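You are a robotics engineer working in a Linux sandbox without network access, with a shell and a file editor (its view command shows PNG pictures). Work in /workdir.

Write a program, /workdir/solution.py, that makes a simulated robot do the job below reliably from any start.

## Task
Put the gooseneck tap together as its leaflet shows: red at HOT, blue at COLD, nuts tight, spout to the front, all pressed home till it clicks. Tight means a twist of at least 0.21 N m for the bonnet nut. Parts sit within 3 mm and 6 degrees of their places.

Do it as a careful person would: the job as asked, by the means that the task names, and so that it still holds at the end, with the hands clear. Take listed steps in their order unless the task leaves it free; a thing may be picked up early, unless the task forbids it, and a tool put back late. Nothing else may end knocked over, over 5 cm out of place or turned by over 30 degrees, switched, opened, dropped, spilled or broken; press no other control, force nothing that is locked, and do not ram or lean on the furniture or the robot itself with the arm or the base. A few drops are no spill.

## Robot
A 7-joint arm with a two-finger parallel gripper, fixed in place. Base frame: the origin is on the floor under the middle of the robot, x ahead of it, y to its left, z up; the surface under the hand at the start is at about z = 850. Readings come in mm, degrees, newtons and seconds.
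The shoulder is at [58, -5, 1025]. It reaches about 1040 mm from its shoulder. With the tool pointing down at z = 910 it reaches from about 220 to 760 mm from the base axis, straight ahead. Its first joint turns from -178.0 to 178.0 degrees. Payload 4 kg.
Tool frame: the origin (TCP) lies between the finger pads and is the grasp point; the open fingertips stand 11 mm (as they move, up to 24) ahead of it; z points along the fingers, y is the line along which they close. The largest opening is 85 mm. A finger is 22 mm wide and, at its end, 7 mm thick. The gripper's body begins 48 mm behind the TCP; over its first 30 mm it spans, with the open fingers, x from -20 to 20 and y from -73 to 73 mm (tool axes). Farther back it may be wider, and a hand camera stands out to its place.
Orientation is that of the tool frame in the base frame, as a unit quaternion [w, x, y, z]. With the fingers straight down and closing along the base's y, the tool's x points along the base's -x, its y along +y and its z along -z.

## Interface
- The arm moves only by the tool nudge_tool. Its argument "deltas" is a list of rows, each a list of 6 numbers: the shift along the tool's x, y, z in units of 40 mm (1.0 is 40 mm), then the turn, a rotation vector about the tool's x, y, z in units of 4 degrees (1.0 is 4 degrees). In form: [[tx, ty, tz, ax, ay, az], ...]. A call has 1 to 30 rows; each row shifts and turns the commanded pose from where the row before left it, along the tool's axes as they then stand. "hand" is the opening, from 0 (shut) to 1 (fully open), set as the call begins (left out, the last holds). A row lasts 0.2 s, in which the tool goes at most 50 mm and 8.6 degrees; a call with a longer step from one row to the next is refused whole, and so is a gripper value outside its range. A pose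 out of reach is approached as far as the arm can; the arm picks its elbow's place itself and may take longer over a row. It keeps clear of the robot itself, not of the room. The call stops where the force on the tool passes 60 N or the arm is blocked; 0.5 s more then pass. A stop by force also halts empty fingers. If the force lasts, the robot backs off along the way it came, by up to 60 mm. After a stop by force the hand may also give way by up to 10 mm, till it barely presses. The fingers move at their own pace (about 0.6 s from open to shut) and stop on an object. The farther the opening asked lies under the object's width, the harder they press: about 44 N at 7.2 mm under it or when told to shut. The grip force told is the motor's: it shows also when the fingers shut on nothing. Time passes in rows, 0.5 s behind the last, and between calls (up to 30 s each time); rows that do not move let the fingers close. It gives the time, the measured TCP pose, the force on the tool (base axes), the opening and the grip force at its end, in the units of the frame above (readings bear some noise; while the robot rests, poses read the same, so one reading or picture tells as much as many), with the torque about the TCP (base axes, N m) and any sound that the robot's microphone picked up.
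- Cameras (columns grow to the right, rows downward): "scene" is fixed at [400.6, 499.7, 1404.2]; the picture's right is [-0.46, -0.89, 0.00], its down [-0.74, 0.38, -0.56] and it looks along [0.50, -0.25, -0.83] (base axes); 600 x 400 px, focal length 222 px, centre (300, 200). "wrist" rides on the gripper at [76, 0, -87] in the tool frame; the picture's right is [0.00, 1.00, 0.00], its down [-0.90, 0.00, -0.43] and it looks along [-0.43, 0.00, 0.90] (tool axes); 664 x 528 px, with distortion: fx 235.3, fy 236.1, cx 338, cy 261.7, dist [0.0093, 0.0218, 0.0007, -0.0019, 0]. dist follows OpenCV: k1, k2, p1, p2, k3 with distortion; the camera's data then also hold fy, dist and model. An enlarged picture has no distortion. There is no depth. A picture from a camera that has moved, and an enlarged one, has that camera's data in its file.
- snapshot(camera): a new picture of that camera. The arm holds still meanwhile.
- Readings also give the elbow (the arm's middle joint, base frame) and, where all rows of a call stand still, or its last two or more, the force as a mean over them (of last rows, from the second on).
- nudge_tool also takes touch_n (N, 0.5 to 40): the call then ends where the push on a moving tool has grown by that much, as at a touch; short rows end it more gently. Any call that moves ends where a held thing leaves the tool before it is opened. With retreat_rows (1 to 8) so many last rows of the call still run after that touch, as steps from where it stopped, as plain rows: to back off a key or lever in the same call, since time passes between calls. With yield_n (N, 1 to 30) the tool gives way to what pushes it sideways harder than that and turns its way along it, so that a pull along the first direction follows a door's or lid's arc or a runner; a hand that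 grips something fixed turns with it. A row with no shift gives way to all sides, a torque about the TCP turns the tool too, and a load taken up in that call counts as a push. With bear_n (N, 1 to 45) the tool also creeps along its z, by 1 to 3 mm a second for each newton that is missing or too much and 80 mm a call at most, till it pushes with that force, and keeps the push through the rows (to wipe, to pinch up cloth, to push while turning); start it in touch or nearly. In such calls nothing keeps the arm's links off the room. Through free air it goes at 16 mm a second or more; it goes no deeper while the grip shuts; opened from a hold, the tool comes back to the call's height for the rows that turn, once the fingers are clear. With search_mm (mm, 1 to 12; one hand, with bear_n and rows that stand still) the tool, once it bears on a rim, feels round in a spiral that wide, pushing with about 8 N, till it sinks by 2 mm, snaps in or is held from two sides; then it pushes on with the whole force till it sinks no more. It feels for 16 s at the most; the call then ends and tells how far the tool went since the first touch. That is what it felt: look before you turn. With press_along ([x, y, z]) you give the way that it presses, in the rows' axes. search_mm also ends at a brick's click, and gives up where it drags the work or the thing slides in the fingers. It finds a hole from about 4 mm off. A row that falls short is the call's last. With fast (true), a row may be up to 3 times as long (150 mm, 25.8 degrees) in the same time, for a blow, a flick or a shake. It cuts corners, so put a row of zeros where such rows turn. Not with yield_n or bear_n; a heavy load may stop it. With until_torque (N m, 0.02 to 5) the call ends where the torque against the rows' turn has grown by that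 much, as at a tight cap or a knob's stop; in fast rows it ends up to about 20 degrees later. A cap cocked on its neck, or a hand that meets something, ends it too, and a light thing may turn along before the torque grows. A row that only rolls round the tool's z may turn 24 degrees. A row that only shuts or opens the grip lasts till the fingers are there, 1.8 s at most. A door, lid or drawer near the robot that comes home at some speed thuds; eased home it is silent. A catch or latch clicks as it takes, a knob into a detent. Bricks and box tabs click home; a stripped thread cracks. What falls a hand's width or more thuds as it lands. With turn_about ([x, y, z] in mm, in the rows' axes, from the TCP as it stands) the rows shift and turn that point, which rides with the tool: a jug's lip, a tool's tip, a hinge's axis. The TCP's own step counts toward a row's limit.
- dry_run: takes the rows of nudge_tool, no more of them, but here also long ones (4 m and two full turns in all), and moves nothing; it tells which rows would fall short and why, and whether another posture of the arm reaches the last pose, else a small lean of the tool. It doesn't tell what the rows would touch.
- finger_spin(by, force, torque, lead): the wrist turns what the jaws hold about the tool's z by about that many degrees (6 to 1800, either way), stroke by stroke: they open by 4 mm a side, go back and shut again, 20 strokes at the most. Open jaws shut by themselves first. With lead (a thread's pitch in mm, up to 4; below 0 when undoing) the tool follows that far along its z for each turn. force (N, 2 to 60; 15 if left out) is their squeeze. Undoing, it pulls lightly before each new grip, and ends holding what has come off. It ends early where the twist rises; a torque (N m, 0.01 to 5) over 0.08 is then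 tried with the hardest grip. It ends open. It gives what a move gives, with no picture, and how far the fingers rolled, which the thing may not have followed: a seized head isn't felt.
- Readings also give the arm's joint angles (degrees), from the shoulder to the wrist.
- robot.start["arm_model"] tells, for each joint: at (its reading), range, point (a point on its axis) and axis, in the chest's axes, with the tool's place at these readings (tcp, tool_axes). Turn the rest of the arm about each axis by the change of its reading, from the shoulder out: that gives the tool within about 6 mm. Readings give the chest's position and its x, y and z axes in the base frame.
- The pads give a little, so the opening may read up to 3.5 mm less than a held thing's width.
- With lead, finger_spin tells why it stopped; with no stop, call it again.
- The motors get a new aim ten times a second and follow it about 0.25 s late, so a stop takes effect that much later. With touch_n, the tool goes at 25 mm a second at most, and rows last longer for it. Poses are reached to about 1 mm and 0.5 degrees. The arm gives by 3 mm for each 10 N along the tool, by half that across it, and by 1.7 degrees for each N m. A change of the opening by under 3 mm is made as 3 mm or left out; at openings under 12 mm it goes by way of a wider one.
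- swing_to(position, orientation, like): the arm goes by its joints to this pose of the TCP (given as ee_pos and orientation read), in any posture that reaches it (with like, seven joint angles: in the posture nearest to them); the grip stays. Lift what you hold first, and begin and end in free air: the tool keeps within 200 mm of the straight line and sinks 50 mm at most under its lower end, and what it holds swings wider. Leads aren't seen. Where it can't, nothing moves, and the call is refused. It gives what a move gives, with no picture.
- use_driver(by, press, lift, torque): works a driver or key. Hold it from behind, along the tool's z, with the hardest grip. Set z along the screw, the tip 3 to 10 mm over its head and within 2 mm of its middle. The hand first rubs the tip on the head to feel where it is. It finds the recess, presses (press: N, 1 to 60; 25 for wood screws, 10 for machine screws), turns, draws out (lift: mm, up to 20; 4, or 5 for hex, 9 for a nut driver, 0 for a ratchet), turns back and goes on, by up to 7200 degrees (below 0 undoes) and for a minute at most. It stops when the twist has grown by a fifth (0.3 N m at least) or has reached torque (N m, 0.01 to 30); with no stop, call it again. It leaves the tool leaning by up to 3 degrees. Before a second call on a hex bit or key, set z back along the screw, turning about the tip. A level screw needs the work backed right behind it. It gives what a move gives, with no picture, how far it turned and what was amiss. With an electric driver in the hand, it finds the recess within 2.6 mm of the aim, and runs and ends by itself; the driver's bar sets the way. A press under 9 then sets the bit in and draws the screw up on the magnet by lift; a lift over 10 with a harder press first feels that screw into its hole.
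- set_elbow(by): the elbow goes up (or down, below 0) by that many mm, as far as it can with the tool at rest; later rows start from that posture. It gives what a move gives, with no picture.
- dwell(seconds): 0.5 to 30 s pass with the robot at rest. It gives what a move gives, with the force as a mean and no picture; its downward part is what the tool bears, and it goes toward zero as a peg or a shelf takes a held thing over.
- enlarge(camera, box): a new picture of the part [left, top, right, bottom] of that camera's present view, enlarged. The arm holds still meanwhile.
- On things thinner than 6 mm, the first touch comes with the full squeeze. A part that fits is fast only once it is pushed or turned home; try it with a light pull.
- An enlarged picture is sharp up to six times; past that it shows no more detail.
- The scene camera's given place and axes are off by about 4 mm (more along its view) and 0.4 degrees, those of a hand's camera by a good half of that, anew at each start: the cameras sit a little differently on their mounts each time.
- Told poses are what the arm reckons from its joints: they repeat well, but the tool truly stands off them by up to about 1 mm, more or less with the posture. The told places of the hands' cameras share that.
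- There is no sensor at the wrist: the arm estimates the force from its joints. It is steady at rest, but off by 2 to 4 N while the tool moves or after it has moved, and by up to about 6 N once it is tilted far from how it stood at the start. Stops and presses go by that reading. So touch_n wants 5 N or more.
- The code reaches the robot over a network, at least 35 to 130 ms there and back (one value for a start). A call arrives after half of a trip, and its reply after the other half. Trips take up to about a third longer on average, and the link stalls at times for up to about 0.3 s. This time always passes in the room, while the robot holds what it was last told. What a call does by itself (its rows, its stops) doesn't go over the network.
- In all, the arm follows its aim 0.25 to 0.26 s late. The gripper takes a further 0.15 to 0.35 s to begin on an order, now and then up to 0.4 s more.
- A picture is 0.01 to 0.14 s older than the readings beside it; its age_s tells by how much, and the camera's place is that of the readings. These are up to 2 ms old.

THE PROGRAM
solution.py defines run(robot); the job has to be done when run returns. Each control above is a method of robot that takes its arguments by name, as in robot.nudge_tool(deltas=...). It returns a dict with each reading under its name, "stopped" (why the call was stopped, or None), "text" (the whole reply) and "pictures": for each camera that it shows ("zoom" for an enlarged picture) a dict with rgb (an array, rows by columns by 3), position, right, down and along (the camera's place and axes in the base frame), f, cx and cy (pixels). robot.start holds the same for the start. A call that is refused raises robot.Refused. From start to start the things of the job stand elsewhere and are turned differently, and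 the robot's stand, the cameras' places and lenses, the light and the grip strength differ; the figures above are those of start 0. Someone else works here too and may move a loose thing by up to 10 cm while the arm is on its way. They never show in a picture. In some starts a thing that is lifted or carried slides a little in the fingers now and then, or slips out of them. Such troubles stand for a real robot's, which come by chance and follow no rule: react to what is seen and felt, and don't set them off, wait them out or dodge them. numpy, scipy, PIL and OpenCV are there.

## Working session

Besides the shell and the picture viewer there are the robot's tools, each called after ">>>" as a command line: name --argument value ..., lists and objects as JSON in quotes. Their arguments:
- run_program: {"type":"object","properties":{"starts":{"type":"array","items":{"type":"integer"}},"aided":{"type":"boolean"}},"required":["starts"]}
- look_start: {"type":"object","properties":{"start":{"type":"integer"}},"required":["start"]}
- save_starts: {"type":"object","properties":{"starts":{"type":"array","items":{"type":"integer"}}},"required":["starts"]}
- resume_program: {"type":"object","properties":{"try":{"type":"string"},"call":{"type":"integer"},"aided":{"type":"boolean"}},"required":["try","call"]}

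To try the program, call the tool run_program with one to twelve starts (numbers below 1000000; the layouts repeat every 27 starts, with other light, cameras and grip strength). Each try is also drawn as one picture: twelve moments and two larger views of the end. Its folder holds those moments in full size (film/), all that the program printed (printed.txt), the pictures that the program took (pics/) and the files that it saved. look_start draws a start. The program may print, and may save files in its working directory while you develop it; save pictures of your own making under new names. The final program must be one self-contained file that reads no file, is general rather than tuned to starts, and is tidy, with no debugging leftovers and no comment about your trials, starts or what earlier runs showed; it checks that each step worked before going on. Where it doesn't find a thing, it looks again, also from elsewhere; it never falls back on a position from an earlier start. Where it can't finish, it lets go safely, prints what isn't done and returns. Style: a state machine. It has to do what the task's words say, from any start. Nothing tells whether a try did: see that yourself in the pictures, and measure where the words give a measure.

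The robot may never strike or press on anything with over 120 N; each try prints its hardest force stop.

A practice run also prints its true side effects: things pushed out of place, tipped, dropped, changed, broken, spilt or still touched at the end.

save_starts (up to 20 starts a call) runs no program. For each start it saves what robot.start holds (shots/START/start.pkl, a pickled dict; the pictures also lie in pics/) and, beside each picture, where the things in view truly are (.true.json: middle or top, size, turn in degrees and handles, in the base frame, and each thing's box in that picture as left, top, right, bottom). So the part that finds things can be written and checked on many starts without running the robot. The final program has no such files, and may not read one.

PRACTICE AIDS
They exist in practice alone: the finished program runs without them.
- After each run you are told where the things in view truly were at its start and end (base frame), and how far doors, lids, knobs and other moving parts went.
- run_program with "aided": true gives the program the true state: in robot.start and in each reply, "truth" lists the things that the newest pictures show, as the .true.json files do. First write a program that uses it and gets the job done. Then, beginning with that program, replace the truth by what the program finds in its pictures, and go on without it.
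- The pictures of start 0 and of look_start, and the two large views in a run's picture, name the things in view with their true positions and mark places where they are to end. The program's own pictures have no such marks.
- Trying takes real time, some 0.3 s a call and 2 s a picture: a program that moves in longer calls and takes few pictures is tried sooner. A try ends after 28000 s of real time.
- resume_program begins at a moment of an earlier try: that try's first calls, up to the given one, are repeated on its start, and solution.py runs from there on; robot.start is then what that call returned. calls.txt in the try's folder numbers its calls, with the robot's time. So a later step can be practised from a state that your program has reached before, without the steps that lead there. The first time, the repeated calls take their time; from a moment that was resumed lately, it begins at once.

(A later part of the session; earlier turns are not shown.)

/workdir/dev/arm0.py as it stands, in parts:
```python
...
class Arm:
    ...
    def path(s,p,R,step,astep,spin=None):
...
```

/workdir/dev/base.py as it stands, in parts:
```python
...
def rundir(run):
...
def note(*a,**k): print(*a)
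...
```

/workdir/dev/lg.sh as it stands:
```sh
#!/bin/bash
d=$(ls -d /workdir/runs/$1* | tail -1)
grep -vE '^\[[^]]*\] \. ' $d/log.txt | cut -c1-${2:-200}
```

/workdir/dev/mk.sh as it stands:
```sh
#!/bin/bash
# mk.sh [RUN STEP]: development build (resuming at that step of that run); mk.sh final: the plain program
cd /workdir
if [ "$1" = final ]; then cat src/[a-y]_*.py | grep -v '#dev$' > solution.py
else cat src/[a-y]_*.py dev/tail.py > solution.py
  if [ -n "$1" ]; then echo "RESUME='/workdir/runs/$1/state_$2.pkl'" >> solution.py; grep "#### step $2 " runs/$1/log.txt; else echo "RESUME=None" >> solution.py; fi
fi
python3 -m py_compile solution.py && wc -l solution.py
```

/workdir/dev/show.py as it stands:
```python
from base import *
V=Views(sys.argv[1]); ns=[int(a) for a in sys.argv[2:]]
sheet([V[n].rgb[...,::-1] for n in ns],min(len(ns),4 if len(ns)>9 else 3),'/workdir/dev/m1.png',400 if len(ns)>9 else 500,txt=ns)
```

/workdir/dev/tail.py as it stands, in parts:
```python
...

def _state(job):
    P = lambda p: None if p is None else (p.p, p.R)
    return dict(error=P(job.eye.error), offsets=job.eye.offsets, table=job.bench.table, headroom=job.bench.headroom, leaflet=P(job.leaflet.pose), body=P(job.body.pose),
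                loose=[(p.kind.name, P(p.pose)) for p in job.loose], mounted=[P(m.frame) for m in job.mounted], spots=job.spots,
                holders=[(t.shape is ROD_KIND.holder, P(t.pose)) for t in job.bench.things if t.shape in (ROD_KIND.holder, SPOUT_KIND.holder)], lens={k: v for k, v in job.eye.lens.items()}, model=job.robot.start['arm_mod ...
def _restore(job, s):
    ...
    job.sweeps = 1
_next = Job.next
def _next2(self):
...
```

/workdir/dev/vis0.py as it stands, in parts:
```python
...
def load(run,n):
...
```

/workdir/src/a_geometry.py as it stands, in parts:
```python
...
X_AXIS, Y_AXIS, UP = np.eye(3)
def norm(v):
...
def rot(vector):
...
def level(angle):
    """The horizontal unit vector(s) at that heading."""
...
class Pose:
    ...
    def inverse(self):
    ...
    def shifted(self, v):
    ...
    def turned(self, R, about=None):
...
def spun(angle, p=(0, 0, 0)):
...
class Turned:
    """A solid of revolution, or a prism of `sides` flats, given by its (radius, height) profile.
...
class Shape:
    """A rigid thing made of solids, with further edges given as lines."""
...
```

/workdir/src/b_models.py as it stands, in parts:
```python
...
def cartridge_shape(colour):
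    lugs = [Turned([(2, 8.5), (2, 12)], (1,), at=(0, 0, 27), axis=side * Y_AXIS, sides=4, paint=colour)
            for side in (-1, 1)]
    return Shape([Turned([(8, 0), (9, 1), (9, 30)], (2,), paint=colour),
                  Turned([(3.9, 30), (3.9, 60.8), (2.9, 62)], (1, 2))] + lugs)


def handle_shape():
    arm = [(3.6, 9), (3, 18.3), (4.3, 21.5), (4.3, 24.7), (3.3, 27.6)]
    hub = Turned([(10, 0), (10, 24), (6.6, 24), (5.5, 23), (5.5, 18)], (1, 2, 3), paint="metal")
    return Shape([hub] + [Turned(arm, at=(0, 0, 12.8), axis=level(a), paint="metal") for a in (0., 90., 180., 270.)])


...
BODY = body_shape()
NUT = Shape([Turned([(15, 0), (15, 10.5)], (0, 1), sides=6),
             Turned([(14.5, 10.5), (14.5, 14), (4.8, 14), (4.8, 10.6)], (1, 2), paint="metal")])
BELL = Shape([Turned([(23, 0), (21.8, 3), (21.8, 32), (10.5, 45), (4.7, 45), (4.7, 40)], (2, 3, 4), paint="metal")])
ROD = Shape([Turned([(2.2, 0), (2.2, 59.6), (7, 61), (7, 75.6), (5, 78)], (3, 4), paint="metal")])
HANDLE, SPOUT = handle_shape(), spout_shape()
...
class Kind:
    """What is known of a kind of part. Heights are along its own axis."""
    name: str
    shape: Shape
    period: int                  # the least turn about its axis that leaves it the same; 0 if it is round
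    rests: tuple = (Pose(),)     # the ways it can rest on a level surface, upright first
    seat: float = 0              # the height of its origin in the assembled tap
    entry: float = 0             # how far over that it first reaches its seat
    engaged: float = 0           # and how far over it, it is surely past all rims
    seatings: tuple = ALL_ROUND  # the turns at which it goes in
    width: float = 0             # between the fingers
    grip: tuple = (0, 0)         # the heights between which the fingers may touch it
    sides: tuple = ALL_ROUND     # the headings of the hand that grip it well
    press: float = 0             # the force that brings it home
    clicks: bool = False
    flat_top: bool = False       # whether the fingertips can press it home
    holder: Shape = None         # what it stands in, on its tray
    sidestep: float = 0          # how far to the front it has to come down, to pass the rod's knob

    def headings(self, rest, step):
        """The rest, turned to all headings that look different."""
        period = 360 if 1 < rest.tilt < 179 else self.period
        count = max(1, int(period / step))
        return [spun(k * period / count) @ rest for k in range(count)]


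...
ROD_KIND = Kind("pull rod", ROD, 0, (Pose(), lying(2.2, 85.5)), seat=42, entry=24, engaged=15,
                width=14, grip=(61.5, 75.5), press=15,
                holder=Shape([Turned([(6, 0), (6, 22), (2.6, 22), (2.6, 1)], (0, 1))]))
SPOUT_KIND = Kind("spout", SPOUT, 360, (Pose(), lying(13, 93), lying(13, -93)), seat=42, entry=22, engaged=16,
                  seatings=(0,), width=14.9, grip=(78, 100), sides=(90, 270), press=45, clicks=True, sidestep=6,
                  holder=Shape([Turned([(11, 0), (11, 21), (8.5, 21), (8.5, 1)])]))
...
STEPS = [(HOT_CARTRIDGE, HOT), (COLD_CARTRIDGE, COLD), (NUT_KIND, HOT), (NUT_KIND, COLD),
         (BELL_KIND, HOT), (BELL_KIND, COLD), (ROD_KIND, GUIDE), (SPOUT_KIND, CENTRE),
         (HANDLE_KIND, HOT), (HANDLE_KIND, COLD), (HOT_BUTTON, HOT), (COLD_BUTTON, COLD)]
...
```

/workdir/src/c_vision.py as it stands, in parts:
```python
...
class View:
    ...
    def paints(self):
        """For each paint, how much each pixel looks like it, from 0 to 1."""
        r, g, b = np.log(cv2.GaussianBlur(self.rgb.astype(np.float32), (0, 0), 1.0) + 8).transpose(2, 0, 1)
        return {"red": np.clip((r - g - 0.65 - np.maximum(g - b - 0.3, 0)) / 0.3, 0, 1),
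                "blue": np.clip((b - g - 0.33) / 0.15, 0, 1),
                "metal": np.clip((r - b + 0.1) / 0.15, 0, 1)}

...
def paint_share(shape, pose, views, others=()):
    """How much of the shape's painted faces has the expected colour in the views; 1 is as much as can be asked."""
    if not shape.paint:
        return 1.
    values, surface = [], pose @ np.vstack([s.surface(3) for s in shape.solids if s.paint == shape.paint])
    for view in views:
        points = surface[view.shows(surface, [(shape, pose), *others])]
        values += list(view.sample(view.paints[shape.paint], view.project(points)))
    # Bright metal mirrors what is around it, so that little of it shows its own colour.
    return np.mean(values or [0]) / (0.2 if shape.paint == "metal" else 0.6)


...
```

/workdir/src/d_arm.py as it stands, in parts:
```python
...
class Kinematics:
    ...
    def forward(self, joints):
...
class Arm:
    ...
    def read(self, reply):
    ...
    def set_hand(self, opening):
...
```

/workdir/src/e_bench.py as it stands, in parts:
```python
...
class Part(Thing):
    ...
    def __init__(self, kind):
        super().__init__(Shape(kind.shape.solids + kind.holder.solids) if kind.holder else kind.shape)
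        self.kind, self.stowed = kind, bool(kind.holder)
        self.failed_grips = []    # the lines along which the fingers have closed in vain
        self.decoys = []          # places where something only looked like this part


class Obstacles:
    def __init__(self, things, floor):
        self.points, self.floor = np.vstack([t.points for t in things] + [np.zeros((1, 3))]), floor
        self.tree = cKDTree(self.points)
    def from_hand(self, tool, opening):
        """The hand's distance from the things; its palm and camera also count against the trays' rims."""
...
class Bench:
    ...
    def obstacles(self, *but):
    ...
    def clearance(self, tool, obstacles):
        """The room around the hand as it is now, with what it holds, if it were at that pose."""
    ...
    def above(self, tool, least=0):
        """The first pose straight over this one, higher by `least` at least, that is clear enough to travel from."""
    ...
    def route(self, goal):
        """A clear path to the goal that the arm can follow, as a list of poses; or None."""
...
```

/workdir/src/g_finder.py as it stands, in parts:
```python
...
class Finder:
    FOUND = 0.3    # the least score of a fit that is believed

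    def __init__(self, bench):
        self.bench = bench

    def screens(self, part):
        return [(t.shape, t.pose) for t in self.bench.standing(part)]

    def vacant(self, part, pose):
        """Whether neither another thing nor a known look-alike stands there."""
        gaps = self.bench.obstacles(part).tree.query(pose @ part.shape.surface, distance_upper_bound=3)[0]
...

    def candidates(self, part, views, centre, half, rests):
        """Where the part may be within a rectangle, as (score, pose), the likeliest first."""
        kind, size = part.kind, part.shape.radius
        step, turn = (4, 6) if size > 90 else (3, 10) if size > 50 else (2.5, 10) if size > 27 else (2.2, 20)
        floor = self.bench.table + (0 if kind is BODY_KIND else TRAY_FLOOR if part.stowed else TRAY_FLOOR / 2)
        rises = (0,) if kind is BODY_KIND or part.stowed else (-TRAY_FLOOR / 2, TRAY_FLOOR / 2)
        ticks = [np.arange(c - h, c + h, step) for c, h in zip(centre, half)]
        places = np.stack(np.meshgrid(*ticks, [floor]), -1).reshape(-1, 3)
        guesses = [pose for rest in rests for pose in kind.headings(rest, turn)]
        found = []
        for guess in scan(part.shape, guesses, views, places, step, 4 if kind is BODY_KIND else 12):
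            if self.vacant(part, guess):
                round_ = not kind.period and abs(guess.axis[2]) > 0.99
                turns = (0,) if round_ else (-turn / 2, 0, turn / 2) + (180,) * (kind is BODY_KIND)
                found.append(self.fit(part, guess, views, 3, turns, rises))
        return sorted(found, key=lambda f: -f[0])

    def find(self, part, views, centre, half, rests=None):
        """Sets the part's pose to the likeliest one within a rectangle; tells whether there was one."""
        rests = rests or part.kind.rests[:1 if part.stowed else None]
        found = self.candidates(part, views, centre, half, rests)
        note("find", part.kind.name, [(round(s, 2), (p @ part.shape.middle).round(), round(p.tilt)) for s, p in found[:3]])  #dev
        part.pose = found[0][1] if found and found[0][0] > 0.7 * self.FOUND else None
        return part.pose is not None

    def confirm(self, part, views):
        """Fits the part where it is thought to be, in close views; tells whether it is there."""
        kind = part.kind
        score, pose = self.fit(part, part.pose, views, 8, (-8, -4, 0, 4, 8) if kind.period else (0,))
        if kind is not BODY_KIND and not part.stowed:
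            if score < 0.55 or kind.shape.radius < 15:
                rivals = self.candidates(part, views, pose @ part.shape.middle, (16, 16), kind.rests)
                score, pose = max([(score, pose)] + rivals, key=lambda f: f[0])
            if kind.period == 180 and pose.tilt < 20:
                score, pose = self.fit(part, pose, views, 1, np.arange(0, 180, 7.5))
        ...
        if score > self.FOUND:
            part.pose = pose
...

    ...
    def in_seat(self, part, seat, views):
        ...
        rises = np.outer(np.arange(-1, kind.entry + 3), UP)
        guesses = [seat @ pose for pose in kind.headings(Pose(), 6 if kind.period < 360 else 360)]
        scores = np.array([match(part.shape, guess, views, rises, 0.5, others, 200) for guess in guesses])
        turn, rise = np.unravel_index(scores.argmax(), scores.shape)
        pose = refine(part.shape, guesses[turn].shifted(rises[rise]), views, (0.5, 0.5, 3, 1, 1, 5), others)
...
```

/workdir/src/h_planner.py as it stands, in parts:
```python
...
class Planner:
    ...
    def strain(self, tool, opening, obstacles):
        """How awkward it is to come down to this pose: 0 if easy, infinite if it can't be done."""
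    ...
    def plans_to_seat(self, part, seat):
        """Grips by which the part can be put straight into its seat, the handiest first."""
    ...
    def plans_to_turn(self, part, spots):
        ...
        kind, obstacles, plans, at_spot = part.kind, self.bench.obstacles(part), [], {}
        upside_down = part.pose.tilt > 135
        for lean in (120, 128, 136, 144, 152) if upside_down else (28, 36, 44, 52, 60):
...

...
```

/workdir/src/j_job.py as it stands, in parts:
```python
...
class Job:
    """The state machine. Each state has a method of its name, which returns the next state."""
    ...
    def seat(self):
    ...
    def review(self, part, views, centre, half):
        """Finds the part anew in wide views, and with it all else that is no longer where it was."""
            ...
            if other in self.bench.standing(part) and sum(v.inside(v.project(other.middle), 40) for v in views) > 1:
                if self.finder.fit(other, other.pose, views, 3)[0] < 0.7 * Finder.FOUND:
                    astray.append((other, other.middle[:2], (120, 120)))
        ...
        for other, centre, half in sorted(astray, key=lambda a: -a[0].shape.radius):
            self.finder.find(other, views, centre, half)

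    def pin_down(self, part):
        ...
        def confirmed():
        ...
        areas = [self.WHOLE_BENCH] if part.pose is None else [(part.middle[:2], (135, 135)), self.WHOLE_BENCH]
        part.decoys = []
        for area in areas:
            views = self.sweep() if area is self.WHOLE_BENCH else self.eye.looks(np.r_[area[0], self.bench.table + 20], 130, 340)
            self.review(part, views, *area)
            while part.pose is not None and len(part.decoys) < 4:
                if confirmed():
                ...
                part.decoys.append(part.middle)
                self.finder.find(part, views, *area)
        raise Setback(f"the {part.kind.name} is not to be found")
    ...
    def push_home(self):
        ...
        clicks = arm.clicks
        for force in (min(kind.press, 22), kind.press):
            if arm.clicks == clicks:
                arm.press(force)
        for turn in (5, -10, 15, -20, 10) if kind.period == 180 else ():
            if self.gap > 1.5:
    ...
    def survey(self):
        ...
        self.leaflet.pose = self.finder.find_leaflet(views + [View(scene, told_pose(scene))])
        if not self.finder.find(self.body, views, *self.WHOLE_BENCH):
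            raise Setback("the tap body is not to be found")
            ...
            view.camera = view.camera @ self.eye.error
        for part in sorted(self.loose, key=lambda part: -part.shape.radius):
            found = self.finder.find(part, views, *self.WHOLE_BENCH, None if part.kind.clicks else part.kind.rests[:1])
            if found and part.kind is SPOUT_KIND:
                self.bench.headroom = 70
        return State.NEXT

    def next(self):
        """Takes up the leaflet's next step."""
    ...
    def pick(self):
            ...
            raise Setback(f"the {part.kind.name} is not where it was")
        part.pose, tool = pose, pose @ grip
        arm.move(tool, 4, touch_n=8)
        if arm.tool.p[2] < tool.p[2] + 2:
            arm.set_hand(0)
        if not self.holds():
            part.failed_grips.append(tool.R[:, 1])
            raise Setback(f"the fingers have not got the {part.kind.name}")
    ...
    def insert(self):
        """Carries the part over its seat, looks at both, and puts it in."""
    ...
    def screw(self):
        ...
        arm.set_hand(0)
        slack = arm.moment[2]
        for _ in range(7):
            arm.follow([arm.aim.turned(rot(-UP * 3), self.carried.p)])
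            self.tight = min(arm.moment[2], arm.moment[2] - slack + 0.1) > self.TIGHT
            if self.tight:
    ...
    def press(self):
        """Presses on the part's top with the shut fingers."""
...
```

View /workdir/dev/m1.png

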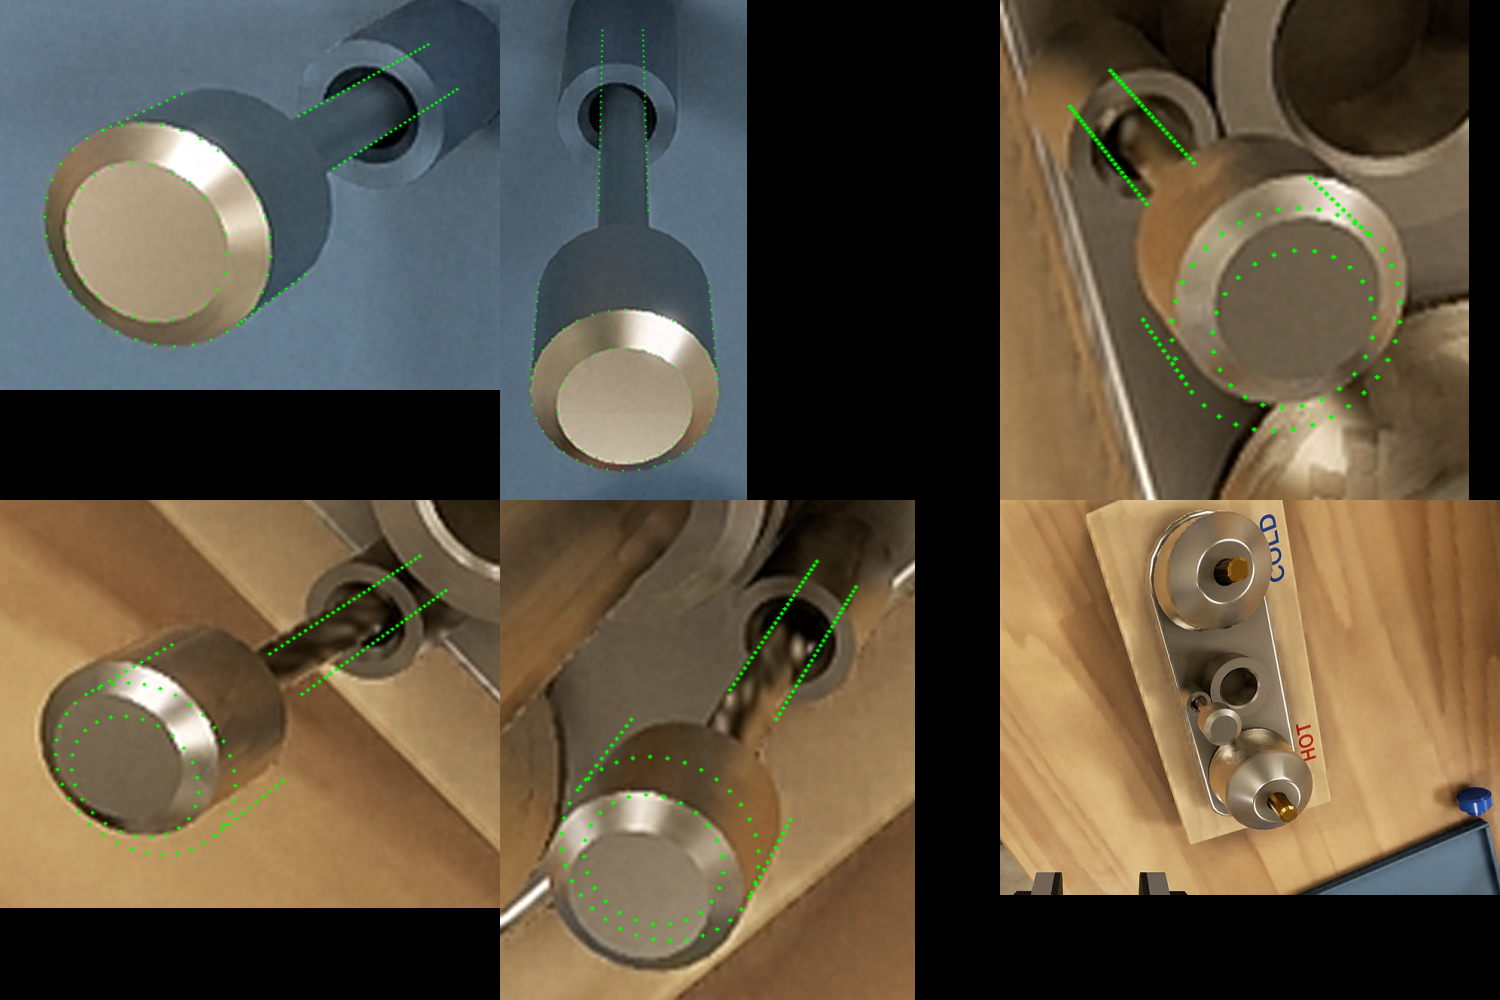

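```bash
cd /workdir; cat > dev/ed.py <<'E'
import glob
def rep(old,new,count=1):
    hits=[f for f in glob.glob('/workdir/src/*.py') if old in open(f).read()]
    assert len(hits)==1,(old,hits)
    s=open(hits[0]).read(); assert s.count(old)==count,(old,s.count(old))
    open(hits[0],'w').write(s.replace(old,new))
E
cd dev; python3 - <<'E'
from ed import rep
rep("Turned([(2, 8.5), (2, 12)], (1,), at=(0, 0, 27)","Turned([(1.7, 8.7), (1.7, 12.1)], (1,), at=(0, 0, 27.2)")
rep("Turned([(8, 0), (9, 1), (9, 30)], (2,), paint=colour),\n                  Turned([(3.9, 30), (3.9, 60.8), (2.9, 62)], (1, 2))]","Turned([(8, 0), (9, 1), (9, 30.8)], (2,), paint=colour),\n                  Turned([(4, 30.8), (4, 60.9), (2.9, 62)], (1, 2))]")
rep("""    arm = [(3.6, 9), (3, 18.3), (4.3, 21.5), (4.3, 24.7), (3.3, 27.6)]
    hub = Turned([(10, 0), (10, 24), (6.6, 24), (5.5, 23), (5.5, 18)], (1, 2, 3), paint="metal")
    return Shape([hub] + [Turned(arm, at=(0, 0, 12.8), axis=level(a), paint="metal") for a in (0., 90., 180., 270.)])""",
"""    arm = [(3.8, 9), (3.4, 18.3), (4.5, 21), (4.5, 24.7), (3.3, 27.6)]
    hub = Turned([(9.5, 0), (9.5, 24), (6.5, 24), (5.4, 23), (5.4, 18)], (1, 2, 3), paint="metal")
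    return Shape([hub] + [Turned(arm, (2,), (0, 0, 12.7), level(a), paint="metal") for a in (0., 90., 180., 270.)])""")
rep("""[(15, 0), (15, 10.5)], (0, 1), sides=6),
             Turned([(14.5, 10.5), (14.5, 14), (4.8, 14), (4.8, 10.6)]""","""[(15, 0), (15, 10.7)], (0, 1), sides=6),
             Turned([(14.8, 10.7), (14.8, 14.3), (5, 14.3), (5, 10.8)]""")
rep("[(23, 0), (21.8, 3), (21.8, 32), (10.5, 45), (4.7, 45), (4.7, 40)]","[(23, 0), (21.7, 3), (21.7, 32.4), (10.9, 45), (4.8, 45), (4.8, 40)]")
rep("(7, 75.6), (5, 78)]","(7, 75.7), (5, 77.8)]")
rep('''"blue": np.clip((b - g - 0.33) / 0.15, 0, 1),''','''"blue": np.clip((b - g - 0.22) / 0.12, 0, 1),''')
rep('''    # Bright metal mirrors what is around it, so that little of it shows its own colour.
    return np.mean(values or [0]) / (0.2 if shape.paint == "metal" else 0.6)''','''    # Glossy faces mirror what is around them, so that only some of them show their own colour.
    return np.mean(values or [0]) / {"red": 0.5, "blue": 0.3, "metal": 0.2}[shape.paint]''')
rep("upside_down = part.pose.tilt > 135","upside_down = int(part.pose.tilt > 135)")
rep("""    flat_top: bool = False ""","""    play: float = 0              # how far it may lean in its seat
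    flat_top: bool = False """)
rep("grip=(61.5, 75.5), press=15,","grip=(61.5, 75.5), press=15, play=2,")
rep("""        guesses = [seat @ pose for pose in kind.headings(Pose(), 6 if kind.period < 360 else 360)]
""","""        guesses = [seat @ pose for pose in kind.headings(Pose(), 6 if kind.period < 360 else 360)]
        guesses += [seat.turned(rot(level(side) * kind.play)) for side in range(0, 360, 30) if kind.play]
""")
rep("""        arm.set_hand(0)
        slack = arm.moment[2]
""","""        slack = arm.moment[2]
        arm.set_hand(0)
""")
rep("arm.moment[2] - slack + 0.1)","arm.moment[2] - slack + 0.05)")
rep("""        for force in (min(kind.press, 22), kind.press):
            if arm.clicks == clicks:
                arm.press(force)
""","""        for force in np.unique(np.minimum((22, 30, 38, 45), kind.press)):
            if arm.clicks == clicks:
                arm.press(float(force))
""")
# rests
rep("""        self.failed_grips = []    # the lines""","""        self.upright = kind.shape.radius > 15    # whether it may be taken to stand as it is assembled
        self.failed_grips = []    # the lines""")
rep("""        self.decoys = []          # places where something only looked like this part
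""","""        self.decoys = []          # places where something only looked like this part

    @property
    def rests(self):
        return self.kind.rests[:1 if self.upright or self.stowed else None]
""")
rep("def candidates(self, part, views, centre, half, rests):","def candidates(self, part, views, centre, half):")
rep("for rest in rests for pose in kind.headings(rest, turn)]","for rest in part.rests for pose in kind.headings(rest, turn)]")
rep("""    def find(self, part, views, centre, half, rests=None):
        \"\"\"Sets the part's pose to the likeliest one within a rectangle; tells whether there was one.\"\"\"
        rests = rests or part.kind.rests[:1 if part.stowed else None]
        found = self.candidates(part, views, centre, half, rests)
        note("find", part.kind.name, [(round(s, 2), (p @ part.shape.middle).round(), round(p.tilt)) for s, p in found[:3]])  #dev
        part.pose = found[0][1] if found and found[0][0] > 0.7 * self.FOUND else None
        return part.pose is not None
""","""    def find(self, parts, views, centre, half):
        \"\"\"Gives parts of one kind the likeliest poses within a rectangle; tells whether there were enough.\"\"\"
        found = self.candidates(parts[0], views, centre, half)
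        note("find", parts[0].kind.name, [(round(s, 2), (p @ parts[0].shape.middle).round(), round(p.tilt)) for s, p in found[:3]])  #dev
        for part in parts:
            part.pose = next((pose for score, pose in found if score > self.LIKELY and self.vacant(part, pose)), None)
        return parts[-1].pose is not None
""")
rep("""    FOUND = 0.3    # the least score of a fit that is believed
""","""    FOUND = 0.3     # the least score of a fit that is believed
    LIKELY = 0.2    # and of one in a poor view, or of one that is expected
""")
rep("0.7 * Finder.FOUND","Finder.LIKELY",3)
rep("(16, 16), kind.rests)","(16, 16))")
rep("self.finder.find(other, views, centre, half)","self.finder.find([other], views, centre, half)")
rep("self.finder.find(part, views, *area)","self.finder.find([part], views, *area)")
rep("self.finder.find(self.body, views, *self.WHOLE_BENCH)","self.finder.find([self.body], views, *self.WHOLE_BENCH)")
rep("""        for part in sorted(self.loose, key=lambda part: -part.shape.radius):
            found = self.finder.find(part, views, *self.WHOLE_BENCH, None if part.kind.clicks else part.kind.rests[:1])
            if found and part.kind is SPOUT_KIND:
                self.bench.headroom = 70
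""","""        for kind in sorted({part.kind for part in self.loose}, key=lambda kind: -kind.shape.radius):
            found = self.finder.find([part for part in self.loose if part.kind is kind], views, *self.WHOLE_BENCH)
            if found and kind is SPOUT_KIND:
                self.bench.headroom = 70
""")
rep("""        part.decoys = []
        for area in areas:
""","""        for area in areas:
            part.decoys = []
""")
rep("""            self.review(part, views, *area)
""","""            part.upright &= self.setbacks == 0
            self.review(part, views, *area)
""")
rep("""        part.pose, tool = pose, pose @ grip
""","""        part.pose, part.upright, tool = pose, False, pose @ grip
""")
E
cd ..; python3 - <<'E'
import sys; sys.path.insert(0,'/workdir/dev')
from base import *
for k,_ in STEPS: print(k.name, round(k.shape.radius,1))
E
dev/mk.sh 014_start22 9
```

```text
hot cartridge 32.0
cold cartridge 32.0
bonnet nut 17.8
bonnet nut 17.8
bell cover 32.2
bell cover 32.2
pull rod 39.2
spout 79.9
cross handle 27.9
cross handle 27.9
hot button 11.7
cold button 11.7
[416 1288s] #### step 9 after call 416
1738 solution.py
```

>>> resume_program --try "014_start22" --call 416

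```text
start 22: the program ran to its end; ended at 1086 s after 36 calls; force stops 0; side effects: none; picture: runs/015_start22/film.png
truly, at the start (base frame, mm): tap body middle [504.0, 100.0, 885.0], turned 81.0 degrees; hot cartridge middle [387.0, 342.0, 886.0], turned 134.0 degrees; bell cover middle [518.0, 378.0, 877.0], turned 159.0 degrees; cold cartridge middle [365.0, 176.0, 881.0], turned 81.0 degrees; bell cover middle [408.0, 493.0, 877.0], turned -100.0 degrees; drain pull rod middle [461.0, 460.0, 894.0], turned -90.0 degrees; bonnet nut middle [500.0, 315.0, 862.0], turned -90.0 degrees; cross handle middle [448.0, -311.0, 867.0], turned 13.0 degrees; hot button middle [523.0, -254.0, 862.0], turned 56.0 degrees; bonnet nut middle [509.0, 437.0, 862.0], turned 91.0 degrees; cross handle middle [397.0, -207.0, 867.0], turned 13.0 degrees; cold button middle [619.0, -60.0, 859.0], turned -3.0 degrees; gooseneck spout middle [578.0, -194.0, 924.0], turned 0.0 degrees; tap trim tray middle [500.0, -210.0, 863.0], turned -90.0 degrees; gooseneck tap leaflet middle [765.0, 90.0, 983.0], turned -90.0 degrees
truly, at the end (base frame, mm): tap body middle [504.0, 100.0, 885.0], turned 80.0 degrees; bell cover middle [512.0, 150.0, 914.0], turned 160.0 degrees; bell cover middle [496.0, 49.0, 914.0], turned -64.0 degrees; drain pull rod middle [483.0, 105.0, 931.0], turned -90.0 degrees; cross handle middle [449.0, -312.0, 867.0], turned 12.0 degrees; hot button middle [523.0, -254.0, 862.0], turned 56.0 degrees; cross handle middle [496.0, 50.0, 952.0], turned -99.0 degrees; gooseneck spout middle [536.0, 94.0, 962.0], turned 80.0 degrees; tap trim tray middle [500.0, -210.0, 863.0], turned -90.0 degrees; gold ring middle [692.0, -375.0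, 857.0], turned 90.0 degrees; silver ring middle [692.0, -410.0, 857.0], turned 90.0 degrees; jewelry tray middle [720.0, -450.0, 858.0], turned -90.0 degrees; reading glasses middle [742.0, -470.0, 862.0], turned -86.0 degrees; uv sanitizer start button middle [878.0, -255.0, 888.0], slid to -0.0 (shut 0.0, open 3.0)
truly, parts that move: saturday lid of the weekly pill box turns from 0 (shut) to 120 (open) degrees: -0 at the start, -0 to -0 on the way, -0 at the end; friday lid of the weekly pill box turns from 0 (shut) to 120 (open) degrees: -0 at the start, -0 to -0 on the way, -0 at the end; uv sanitizer start button slides from 0 (shut) to 3 (open) mm: -0 at the start, -0 to -0 on the way, -0 at the end
!! SETBACK INSERT cross handle there is no way to the place
!! SETBACK INSERT cross handle there is no way to the place
!! SETBACK INSERT cross handle there is no way to the place
!! SETBACK INSERT cross handle there is no way to the place
!! SETBACK INSERT cross handle there is no way to the place
!! SETBACK INSERT cross handle there is no way to the place
!! SETBACK INSERT cross handle there is no way to the place
!! SETBACK INSERT cross handle there is no way to the place
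Stopped, because there is no way to the place. Not done: cross handle, hot button, cold button.
```

```bash
cd /workdir; head -24 runs/015_start22/log.txt | cut -c1-260
```

```text
[-1 920s] == SURVEY None
[-1 920s] == NEXT None
[-1 920s] #### step 9 after call 0
[-1 920s] == LOCATE cross handle
[1 922s] . nudge_ {deltas: 11} p=[395.1 -211. 985.2] yaw=76 tilt=0.1 F=[-0.3 0.3 0.3] M=[0.09 0.09 -0.13] w=41.6/0.0 q=[-4 17 38 101 -12 66 -59] 
[2 923s] . picture [448. -311. 866.] 42 from [376. -286. 1072.]
[3 924s] . set_el {by: 200} p=[395.3 -211.1 985.5] yaw=76 tilt=0.1 F=[0.1 0.2 -0.4] M=[0.12 0.06 -0.19] w=41.6/0.0 q=[-21 16 15 100 -4 65 -67] ['out of reach, approached as far as the arm can: row 1']
[4 925s] . nudge_ {deltas: 7} p=[503.1 -302.6 986.2] yaw=76 tilt=0.1 F=[-0.5 0.1 -0.5] M=[0.02 -0.01 -0.17] w=41.6/0.0 q=[-27 34 13 72 -8 76 -64] 
[5 926s] . picture [448. -311. 866.] 42 from [484. -378. 1072.]
[5 926s] confirm cross handle 0.64 [448.3 -311. 866.9] 12.5 0.0 | truth off [0.3 -0. -0.1] yaw 13.0 tilt 0
[5 926s] == PICK cross handle
[6 927s] . nudge_ {deltas: 2, hand: 0.56} p=[502.9 -302.4 986.4] yaw=76 tilt=0.1 F=[-0.4 0.2 -0.4] M=[0.02 -0.03 -0.19] w=47.5/0.1 q=[-27 34 13 72 -8 76 -64] 
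[7 928s] . nudge_ {deltas: 5} p=[448.2 -311.3 960.2] yaw=57 tilt=0.1 F=[0.7 0. -1.4] M=[0.05 0.04 -0.09] w=47.5/0.0 q=[-28 30 18 84 -10 68 -76] 
[7 928s] plan 6 [0. 0. 26.3] 45 0 47.8 None
[8 930s] . nudge_ {deltas: 11, touch_n: 8} p=[447.6 -311.1 914.4] yaw=57 tilt=0.1 F=[1.1 1.6 -1.7] M=[-0.19 0.22 -0.06] w=47.5/0.0 q=[-28 33 18 88 -11 61 -74] 
[9 931s] . picture [448. -311. 867.] 36 from [404. -377. 1001.]
[9 931s] hover 0.63 [-0.16 -0.07 -0.]
[10 933s] . nudge_ {deltas: 10, touch_n: 8} p=[447.8 -311.5 881.3] yaw=57 tilt=0.3 F=[0.6 -1. -0.9] M=[0.18 0.15 -0.11] w=47.5/0.1 q=[-28 35 17 91 -12 56 -74] 
[11 935s] . nudge_ {deltas: 2, hand: 0.0} p=[447.8 -311.5 881.4] yaw=57 tilt=0.1 F=[0.7 -0.9 -0.7] M=[0.15 0.19 -0.11] w=34.8/45.6 q=[-28 35 17 91 -12 56 -74] 
[12 937s] . nudge_ {deltas: 7} p=[447.7 -311.3 965.6] yaw=57 tilt=0.1 F=[0.5 -0.6 -2.6] M=[0.18 0.21 -0.06] w=34.8/45.2 q=[-27 30 19 83 -10 69 -75] 
[12 937s] == INSERT cross handle
[12 938s] !! SETBACK INSERT cross handle there is no way to the place
[12 938s] == RECOVER cross handle
[13 939s] . nudge_ {deltas: 2} p=[447.7 -311.2 965.2] yaw=57 tilt=0.1 F=[0.6 -0.6 -2.5] M=[0.18 0.21 -0.06] w=34.8/45.9 q=[-27 30 19 83 -10 69 -75] 
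```

```bash
cd /workdir/dev; cat > off.py <<'E'
"""offline job from a saved state"""
from base import *
import types
src=open('/workdir/dev/tail.py').read()
exec(src[src.index('def _state(job)'):src.index('_next = Job.next')])
def offline(run,step):
    d=rundir(run); s=pickle.load(open(f'{d}/state_{step}.pkl','rb')); st=int(d.split('start')[-1].split('_')[0])
    start=pickle.load(open(f'/workdir/shots/{st%27}/start.pkl','rb')); start['arm_model']=s['model']; start.setdefault('stopped',None); start.setdefault('text','')
    job=Job(types.SimpleNamespace(start=start,Refused=KeyError)); _restore(job,s); job.next(); return job
def place_arm(job,q,w):
    a=job.arm; a.joints=np.array(q,float); a.tool=a.aim=a.kinematics.forward(a.joints)[0]; a.opening=w
E
cat > o1.py <<'E'
from off import *
job=offline('015_start22',9); part=job.part; part.pose=spun(12.5,(448.2,-311.1,855)); place_arm(job,[-27,30,19,83,-10,69,-75],34.8)
plans=job.planner.plans_to_seat(part,job.seat); print([(round(p.cost),p.grip.yaw) for p in plans])
grip=plans[0].grip; job.bench.held=part; job.bench.grasp=grip.inverse()
ob=job.bench.obstacles(part)
for t in part.kind.seatings:
    tool=job.seat@spun(t)@grip
    print(t,round(tool.yaw),job.planner.strain(tool,41.8,ob),[round(ob.from_hand(tool.shifted(UP*r),41.8),1) for r in (0,20,45,80)])
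    g=job.bench.above(tool,29); print('   ',g.p,job.bench.clearance(g,ob), job.bench.route(g) is not None)
print(job.bench.clearance(job.arm.aim,ob))
E
python3 o1.py
```

```text
[(6, np.float64(45.0)), (8, np.float64(-225.0)), (9, np.float64(-135.0))]
0 -235 5.75034416043038 [np.float64(7.6), np.float64(11.8), np.float64(18.8), np.float64(26.3)]
    [512.49 150.22 995.2 ] 13.99902518167717 False
90 -145 inf [np.float64(-10.5), np.float64(-6.4), np.float64(2.5), np.float64(14.6)]
    [ 512.49  150.22 1025.2 ] 11.25604534150873 True
180 -55 5.750344160430373 [np.float64(7.6), np.float64(11.8), np.float64(18.8), np.float64(26.3)]
    [512.49 150.22 995.2 ] 13.99902518167717 False
270 35 inf [np.float64(-10.5), np.float64(-6.4), np.float64(2.5), np.float64(14.6)]
    [ 512.49  150.22 1025.2 ] 11.25604534150873 True
17.328065256985383
```

```bash
cd /workdir/dev; python3 - <<'E'
from ed import rep
rep("[room - 1 + 0.1 * norm(pose.p - end) for end, room in ends]","[min(room - 1, 9) + 0.1 * norm((pose.p - end)[:2]) for end, room in ends]")
E
python3 o1.py; cd ..; dev/mk.sh 014_start22 9
```

```text
[(6, np.float64(45.0)), (8, np.float64(-225.0)), (9, np.float64(-135.0))]
0 -235 5.75034416043038 [np.float64(7.6), np.float64(11.8), np.float64(18.8), np.float64(26.3)]
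    [512.49 150.22 995.2 ] 13.99902518167717 True
90 -145 inf [np.float64(-10.5), np.float64(-6.4), np.float64(2.5), np.float64(14.6)]
    [ 512.49  150.22 1025.2 ] 11.25604534150873 True
180 -55 5.750344160430373 [np.float64(7.6), np.float64(11.8), np.float64(18.8), np.float64(26.3)]
    [512.49 150.22 995.2 ] 13.99902518167717 True
270 35 inf [np.float64(-10.5), np.float64(-6.4), np.float64(2.5), np.float64(14.6)]
    [ 512.49  150.22 1025.2 ] 11.25604534150873 True
17.328065256985383
[416 1288s] #### step 9 after call 416
1738 solution.py
```

>>> resume_program --try "014_start22" --call 416

```text
start 22: the program ran to its end; ended at 1338 s after 136 calls; force stops 0; side effects: none; picture: runs/016_start22/film.png
truly, at the start (base frame, mm): tap body middle [504.0, 100.0, 885.0], turned 81.0 degrees; hot cartridge middle [387.0, 342.0, 886.0], turned 134.0 degrees; bell cover middle [518.0, 378.0, 877.0], turned 159.0 degrees; cold cartridge middle [365.0, 176.0, 881.0], turned 81.0 degrees; bell cover middle [408.0, 493.0, 877.0], turned -100.0 degrees; drain pull rod middle [461.0, 460.0, 894.0], turned -90.0 degrees; bonnet nut middle [500.0, 315.0, 862.0], turned -90.0 degrees; cross handle middle [448.0, -311.0, 867.0], turned 13.0 degrees; hot button middle [523.0, -254.0, 862.0], turned 56.0 degrees; bonnet nut middle [509.0, 437.0, 862.0], turned 91.0 degrees; cross handle middle [397.0, -207.0, 867.0], turned 13.0 degrees; cold button middle [619.0, -60.0, 859.0], turned -3.0 degrees; gooseneck spout middle [578.0, -194.0, 924.0], turned 0.0 degrees; tap trim tray middle [500.0, -210.0, 863.0], turned -90.0 degrees; gooseneck tap leaflet middle [765.0, 90.0, 983.0], turned -90.0 degrees
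truly, at the end (base frame, mm): tap body middle [505.0, 99.0, 885.0], turned 80.0 degrees; bell cover middle [514.0, 149.0, 914.0], turned 159.0 degrees; bell cover middle [496.0, 48.0, 914.0], turned -64.0 degrees; drain pull rod middle [483.0, 103.0, 931.0], turned -90.0 degrees; cross handle middle [514.0, 149.0, 952.0], turned -100.0 degrees; hot button middle [523.0, -254.0, 862.0], turned 55.0 degrees; cross handle middle [496.0, 49.0, 952.0], turned -100.0 degrees; gooseneck spout middle [537.0, 93.0, 962.0], turned 79.0 degrees; tap trim tray middle [500.0, -210.0, 863.0], turned -90.0 degrees; gold ring middle [692.0, -375.0, 857.0], turned 90.0 degrees; silver ring middle [692.0, -410.0, 857.0], turned 90.0 degrees; jewelry tray middle [720.0, -450.0, 858.0], turned -90.0 degrees; reading glasses middle [742.0, -470.0, 862.0], turned -86.0 degrees; gooseneck tap leaflet middle [765.0, 90.0, 983.0], turned -90.0 degrees; uv sanitizer middle [950.0, -180.0, 882.0], turned -90.0 degrees; ultrasonic cleaner start button middle [878.0, -505.0, 930.0], slid to -0.0 (shut 0.0, open 3.0)
truly, parts that move: ultrasonic cleaner lid turns from 0 (shut) to 105 (open) degrees: -0 at the start, -0 to -0 on the way, -0 at the end; ultrasonic cleaner start button slides from 0 (shut) to 3 (open) mm: -0 at the start, -0 to -0 on the way, -0 at the end
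!! SETBACK INSERT hot button something is in the way over the seat
!! SETBACK INSERT hot button the part has not gone in
!! SETBACK INSERT hot button the part has not gone in
!! SETBACK INSERT hot button the part has not gone in
!! SETBACK INSERT hot button the part has not gone in
!! SETBACK INSERT hot button the part has not gone in
!! SETBACK INSERT hot button the part has not gone in
!! SETBACK INSERT hot button the part has not gone in
Stopped, because the part has not gone in. Not done: hot button, cold button.
```

```bash
cd /workdir; dev/lg.sh 016 170 | head -48; grep picture runs/016_start22/log.txt | awk '{print $1}' | tr '\n' ' '
```

```text
[-1 0s] == SURVEY None
[-1 0s] == NEXT None
[-1 0s] #### step 9 after call 0
[-1 0s] == LOCATE cross handle
[5 6s] confirm cross handle 0.65 [448.2 -311.1 867.2] 12.6 0.0 | truth off [0.2 -0.1 0.2] yaw 13.0 tilt 0
[5 6s] == PICK cross handle
[7 8s] plan 6 [0. 0. 26.3] 45 0 47.8 None
[9 10s] hover 0.62 [0.07 -0.01 -0.]
[12 15s] == INSERT cross handle
[15 26s] body 0.54 0.52 [0. 0. 0.] [-0.02 -0.32 0.] 0.19
[16 28s] in hand [0.64 0.66] [(([0.22, -0.22, -0.07]), ([-0.6, -0.33, -0.39])), (([0.93, -0.06, -0.61]), ([-1.05, 0.23, -0.78]))]
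[19 34s] touch at gap 1.7 [-0.08 -0.16 1.72]
[21 40s] pressed to gap 0.2 [0.3 -0.2 0.21] 1
[24 46s] == CHECK cross handle
[29 56s] confirm tap body 0.52 [520.2 97. 940.] 80.5 0.0 | truth off [16.2 -3. 55.] yaw 81.0 tilt 0
[29 57s] check 0.5 [0.08 0.07 0.41] 0.3 0.2 True False
[29 57s] == NEXT cross handle
[29 57s] #### step 10 after call 29
[29 57s] == LOCATE hot button
[35 73s] confirm hot button 0.77 [523.2 -254.2 861.4] 0.0 0.0 | truth off [0.2 -0.2 -0.6] yaw 56.0 tilt 0
[35 73s] == PICK hot button
[37 77s] plan 21 [0. 0. 32.16] 20 0 31 None
[39 80s] hover 0.69 [-0.17 0.16 -0.02]
[42 85s] == INSERT hot button
[44 90s] body 0.45 0.48 [0. 0. 0.] [-0.02 0.07 -0.] -0.02
[45 92s] in hand [0.52 0.74] [(([0.22, 0.05, 0.61]), ([-0.06, 0.03, -0.])), (([-3.08, 0.01, -3.98]), ([-0.3, -31.44, -1.92]))]
[46 95s] !! SETBACK INSERT hot button something is in the way over the seat
[46 95s] == RECOVER hot button
[48 98s] == INSERT hot button
[51 111s] body 0.48 0.55 [0. 0. 0.] [-0.32 -0.03 -0.] -0.06
[52 113s] in hand [0.77 0.72] [(([-0.15, 0.02, -0.18]), ([-0.02, 0.11, -0.18])), (([1.1, 0.07, 0.01]), ([0.04, 4.92, 0.59]))]
[55 117s] touch at gap 6.9 [0.04 0.03 6.86]
[57 135s] touch at gap 6.7 [0.32 -0.35 6.67]
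[58 150s] !! SETBACK INSERT hot button the part has not gone in
[58 150s] == RECOVER hot button
[63 160s] == INSERT hot button
[65 165s] body 0.52 0.54 [0. 0. 0.] [0.13 0.06 -0.] -0.1
[66 167s] in hand [0.73 0.78] [(([-0.02, -0.01, -0.01]), ([0.02, 0.15, 0.14])), (([-0.11, -0.02, 0.24]), ([0.04, 0.6, 0.53]))]
[69 171s] touch at gap 6.5 [-0.18 0.51 6.53]
[71 189s] touch at gap 6.7 [0.21 -0.6 6.7]
[72 204s] !! SETBACK INSERT hot button the part has not gone in
[72 204s] == RECOVER hot button
[74 208s] == INSERT hot button
[76 211s] body 0.55 0.6 [0. 0. 0.] [0.16 -0.09 -0.] -0.08
[77 213s] in hand [0.75 0.74] [(([0.13, 0.04, 0.19]), ([0.07, 0.24, 0.46])), (([0.36, -0., 0.67]), ([0.06, 2.3, 0.74]))]
[80 218s] touch at gap 6.5 [0.1 -0. 6.5]
[82 238s] touch at gap 6.5 [0.28 -0.47 6.47]
[83 253s] !! SETBACK INSERT hot button the part has not gone in
[2 [5 [9 [15 [16 [27 [29 [32 [35 [39 [44 [45 [51 [52 [65 [66 [76 [77 [87 [88 [100 [101 [111 [112 [122 [123 
```

```bash
cd /workdir; grep -E '^\[(3[7-9]|4[0-8]|5[3-8]) ' runs/016_start22/log.txt | grep nudge | cut -c1-230; cd dev; python3 show.py 016 32 35 39 45 52 66
```

```text
[37 77s] . nudge_ {deltas: 5} p=[522.7 -253.4 961.2] yaw=20 tilt=0.1 F=[0.3 -0.6 -0.3] M=[0.1 0.13 -0.01] w=31.6/0.1 q=[-28 33 2 76 -1 70 -130] 
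[38 79s] . nudge_ {deltas: 12, touch_n: 8} p=[523.4 -253. 906.2] yaw=20 tilt=0.0 F=[-1. -1.3 0.2] M=[0.32 -0.11 -0.15] w=31.6/0.1 q=[-27 36 2 82 -2 62 -130] 
[40 81s] . nudge_ {deltas: 7, touch_n: 8} p=[523.2 -253.5 885.4] yaw=20 tilt=0.0 F=[-0.7 -0.2 -0.9] M=[0.13 0. -0.1] w=31.6/0.1 q=[-27 38 2 83 -2 59 -130] 
[41 83s] . nudge_ {deltas: 2, hand: 0.0} p=[523.2 -253.5 885.3] yaw=20 tilt=0.0 F=[-0.7 -0.2 -0.7] M=[0.14 0. -0.09] w=17.6/45.9 q=[-27 38 2 83 -2 59 -130] 
[42 85s] . nudge_ {deltas: 7} p=[523.1 -253.9 969.3] yaw=20 tilt=0.0 F=[-0.3 0.4 -1.2] M=[0.05 0.07 -0.15] w=17.6/45.3 q=[-28 33 2 75 -1 72 -130] 
[43 88s] . nudge_ {deltas: 11} p=[495.1 49.6 1011.] yaw=41 tilt=0.2 F=[-0.8 0.3 -1.1] M=[0.16 0.03 -0.02] w=17.6/45.4 q=[1 20 -8 89 3 71 -148] 
[46 95s] . nudge_ {deltas: 7, touch_n: 8} p=[503.3 56.2 996.] yaw=39 tilt=27.9 F=[-1.2 -0.3 1.1] M=[0.04 0.01 -0.27] w=17.6/45.8 q=[14 40 -3 64 13 101 -158] stopped in row 7: the force on the tool changed by as much a 
[47 97s] . nudge_ {deltas: 2} p=[503.2 56.2 996.] yaw=39 tilt=27.9 F=[0.7 0.4 0.4] M=[-0.01 0.08 -0.33] w=17.6/45.6 q=[14 40 -3 64 13 101 -158] 
[48 98s] . nudge_ {deltas: 4} p=[503.3 56.1 1026.3] yaw=39 tilt=28.0 F=[1.5 0.7 0.7] M=[0. 0.14 -0.48] w=17.6/45.4 q=[14 39 -2 61 13 106 -156] 
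[53 114s] . nudge_ {deltas: 4, touch_n: 8} p=[493.6 38.1 992.4] yaw=-101 tilt=31.3 F=[0.8 -0.3 -1.4] M=[0.35 0.01 0.22] w=17.6/45.3 q=[-52 31 -53 98 -8 59 86] 
[54 115s] . nudge_ {deltas: 2} p=[493.3 37.8 991.5] yaw=-101 tilt=31.3 F=[0.5 0.3 -1.4] M=[0.26 0.03 0.15] w=17.6/46.0 q=[-52 31 -53 98 -8 59 86] 
[55 117s] . nudge_ {deltas: 6, touch_n: 6} p=[493.3 38. 989.6] yaw=-101 tilt=31.3 F=[0.6 -0.6 -0.8] M=[0.31 0.14 0.11] w=17.6/46.4 q=[-52 31 -53 98 -8 58 86] stopped in row 4: the force on the tool changed by as much a 
[56 133s] . nudge_ {deltas: 4, bear_n: 12, search_mm: 4} p=[493.7 38.5 989.5] yaw=-102 tilt=30.7 F=[0. -1. -0.4] M=[0.35 0.06 0.14] w=17.6/45.4 q=[-51 31 -52 98 -8 58 86] stopped in row 4: it sank and bears again, or is held from 
[57 135s] . nudge_ {deltas: 5, touch_n: 6} p=[493.7 38.4 989.5] yaw=-102 tilt=30.8 F=[0.5 -0.6 -0.6] M=[0.26 0. 0.07] w=17.6/45.4 q=[-51 31 -52 98 -8 58 86] stopped in row 3: the force on the tool changed by as much a 
[58 150s] . nudge_ {deltas: 4, bear_n: 12, search_mm: 4} p=[492.7 36.6 989.4] yaw=-100 tilt=31.4 F=[0.4 -0.1 -2.7] M=[0.32 0.01 0.19] w=17.6/46.0 q=[-52 31 -53 98 -8 58 88] stopped in row 4: it sank and bears again, or is held fro
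```

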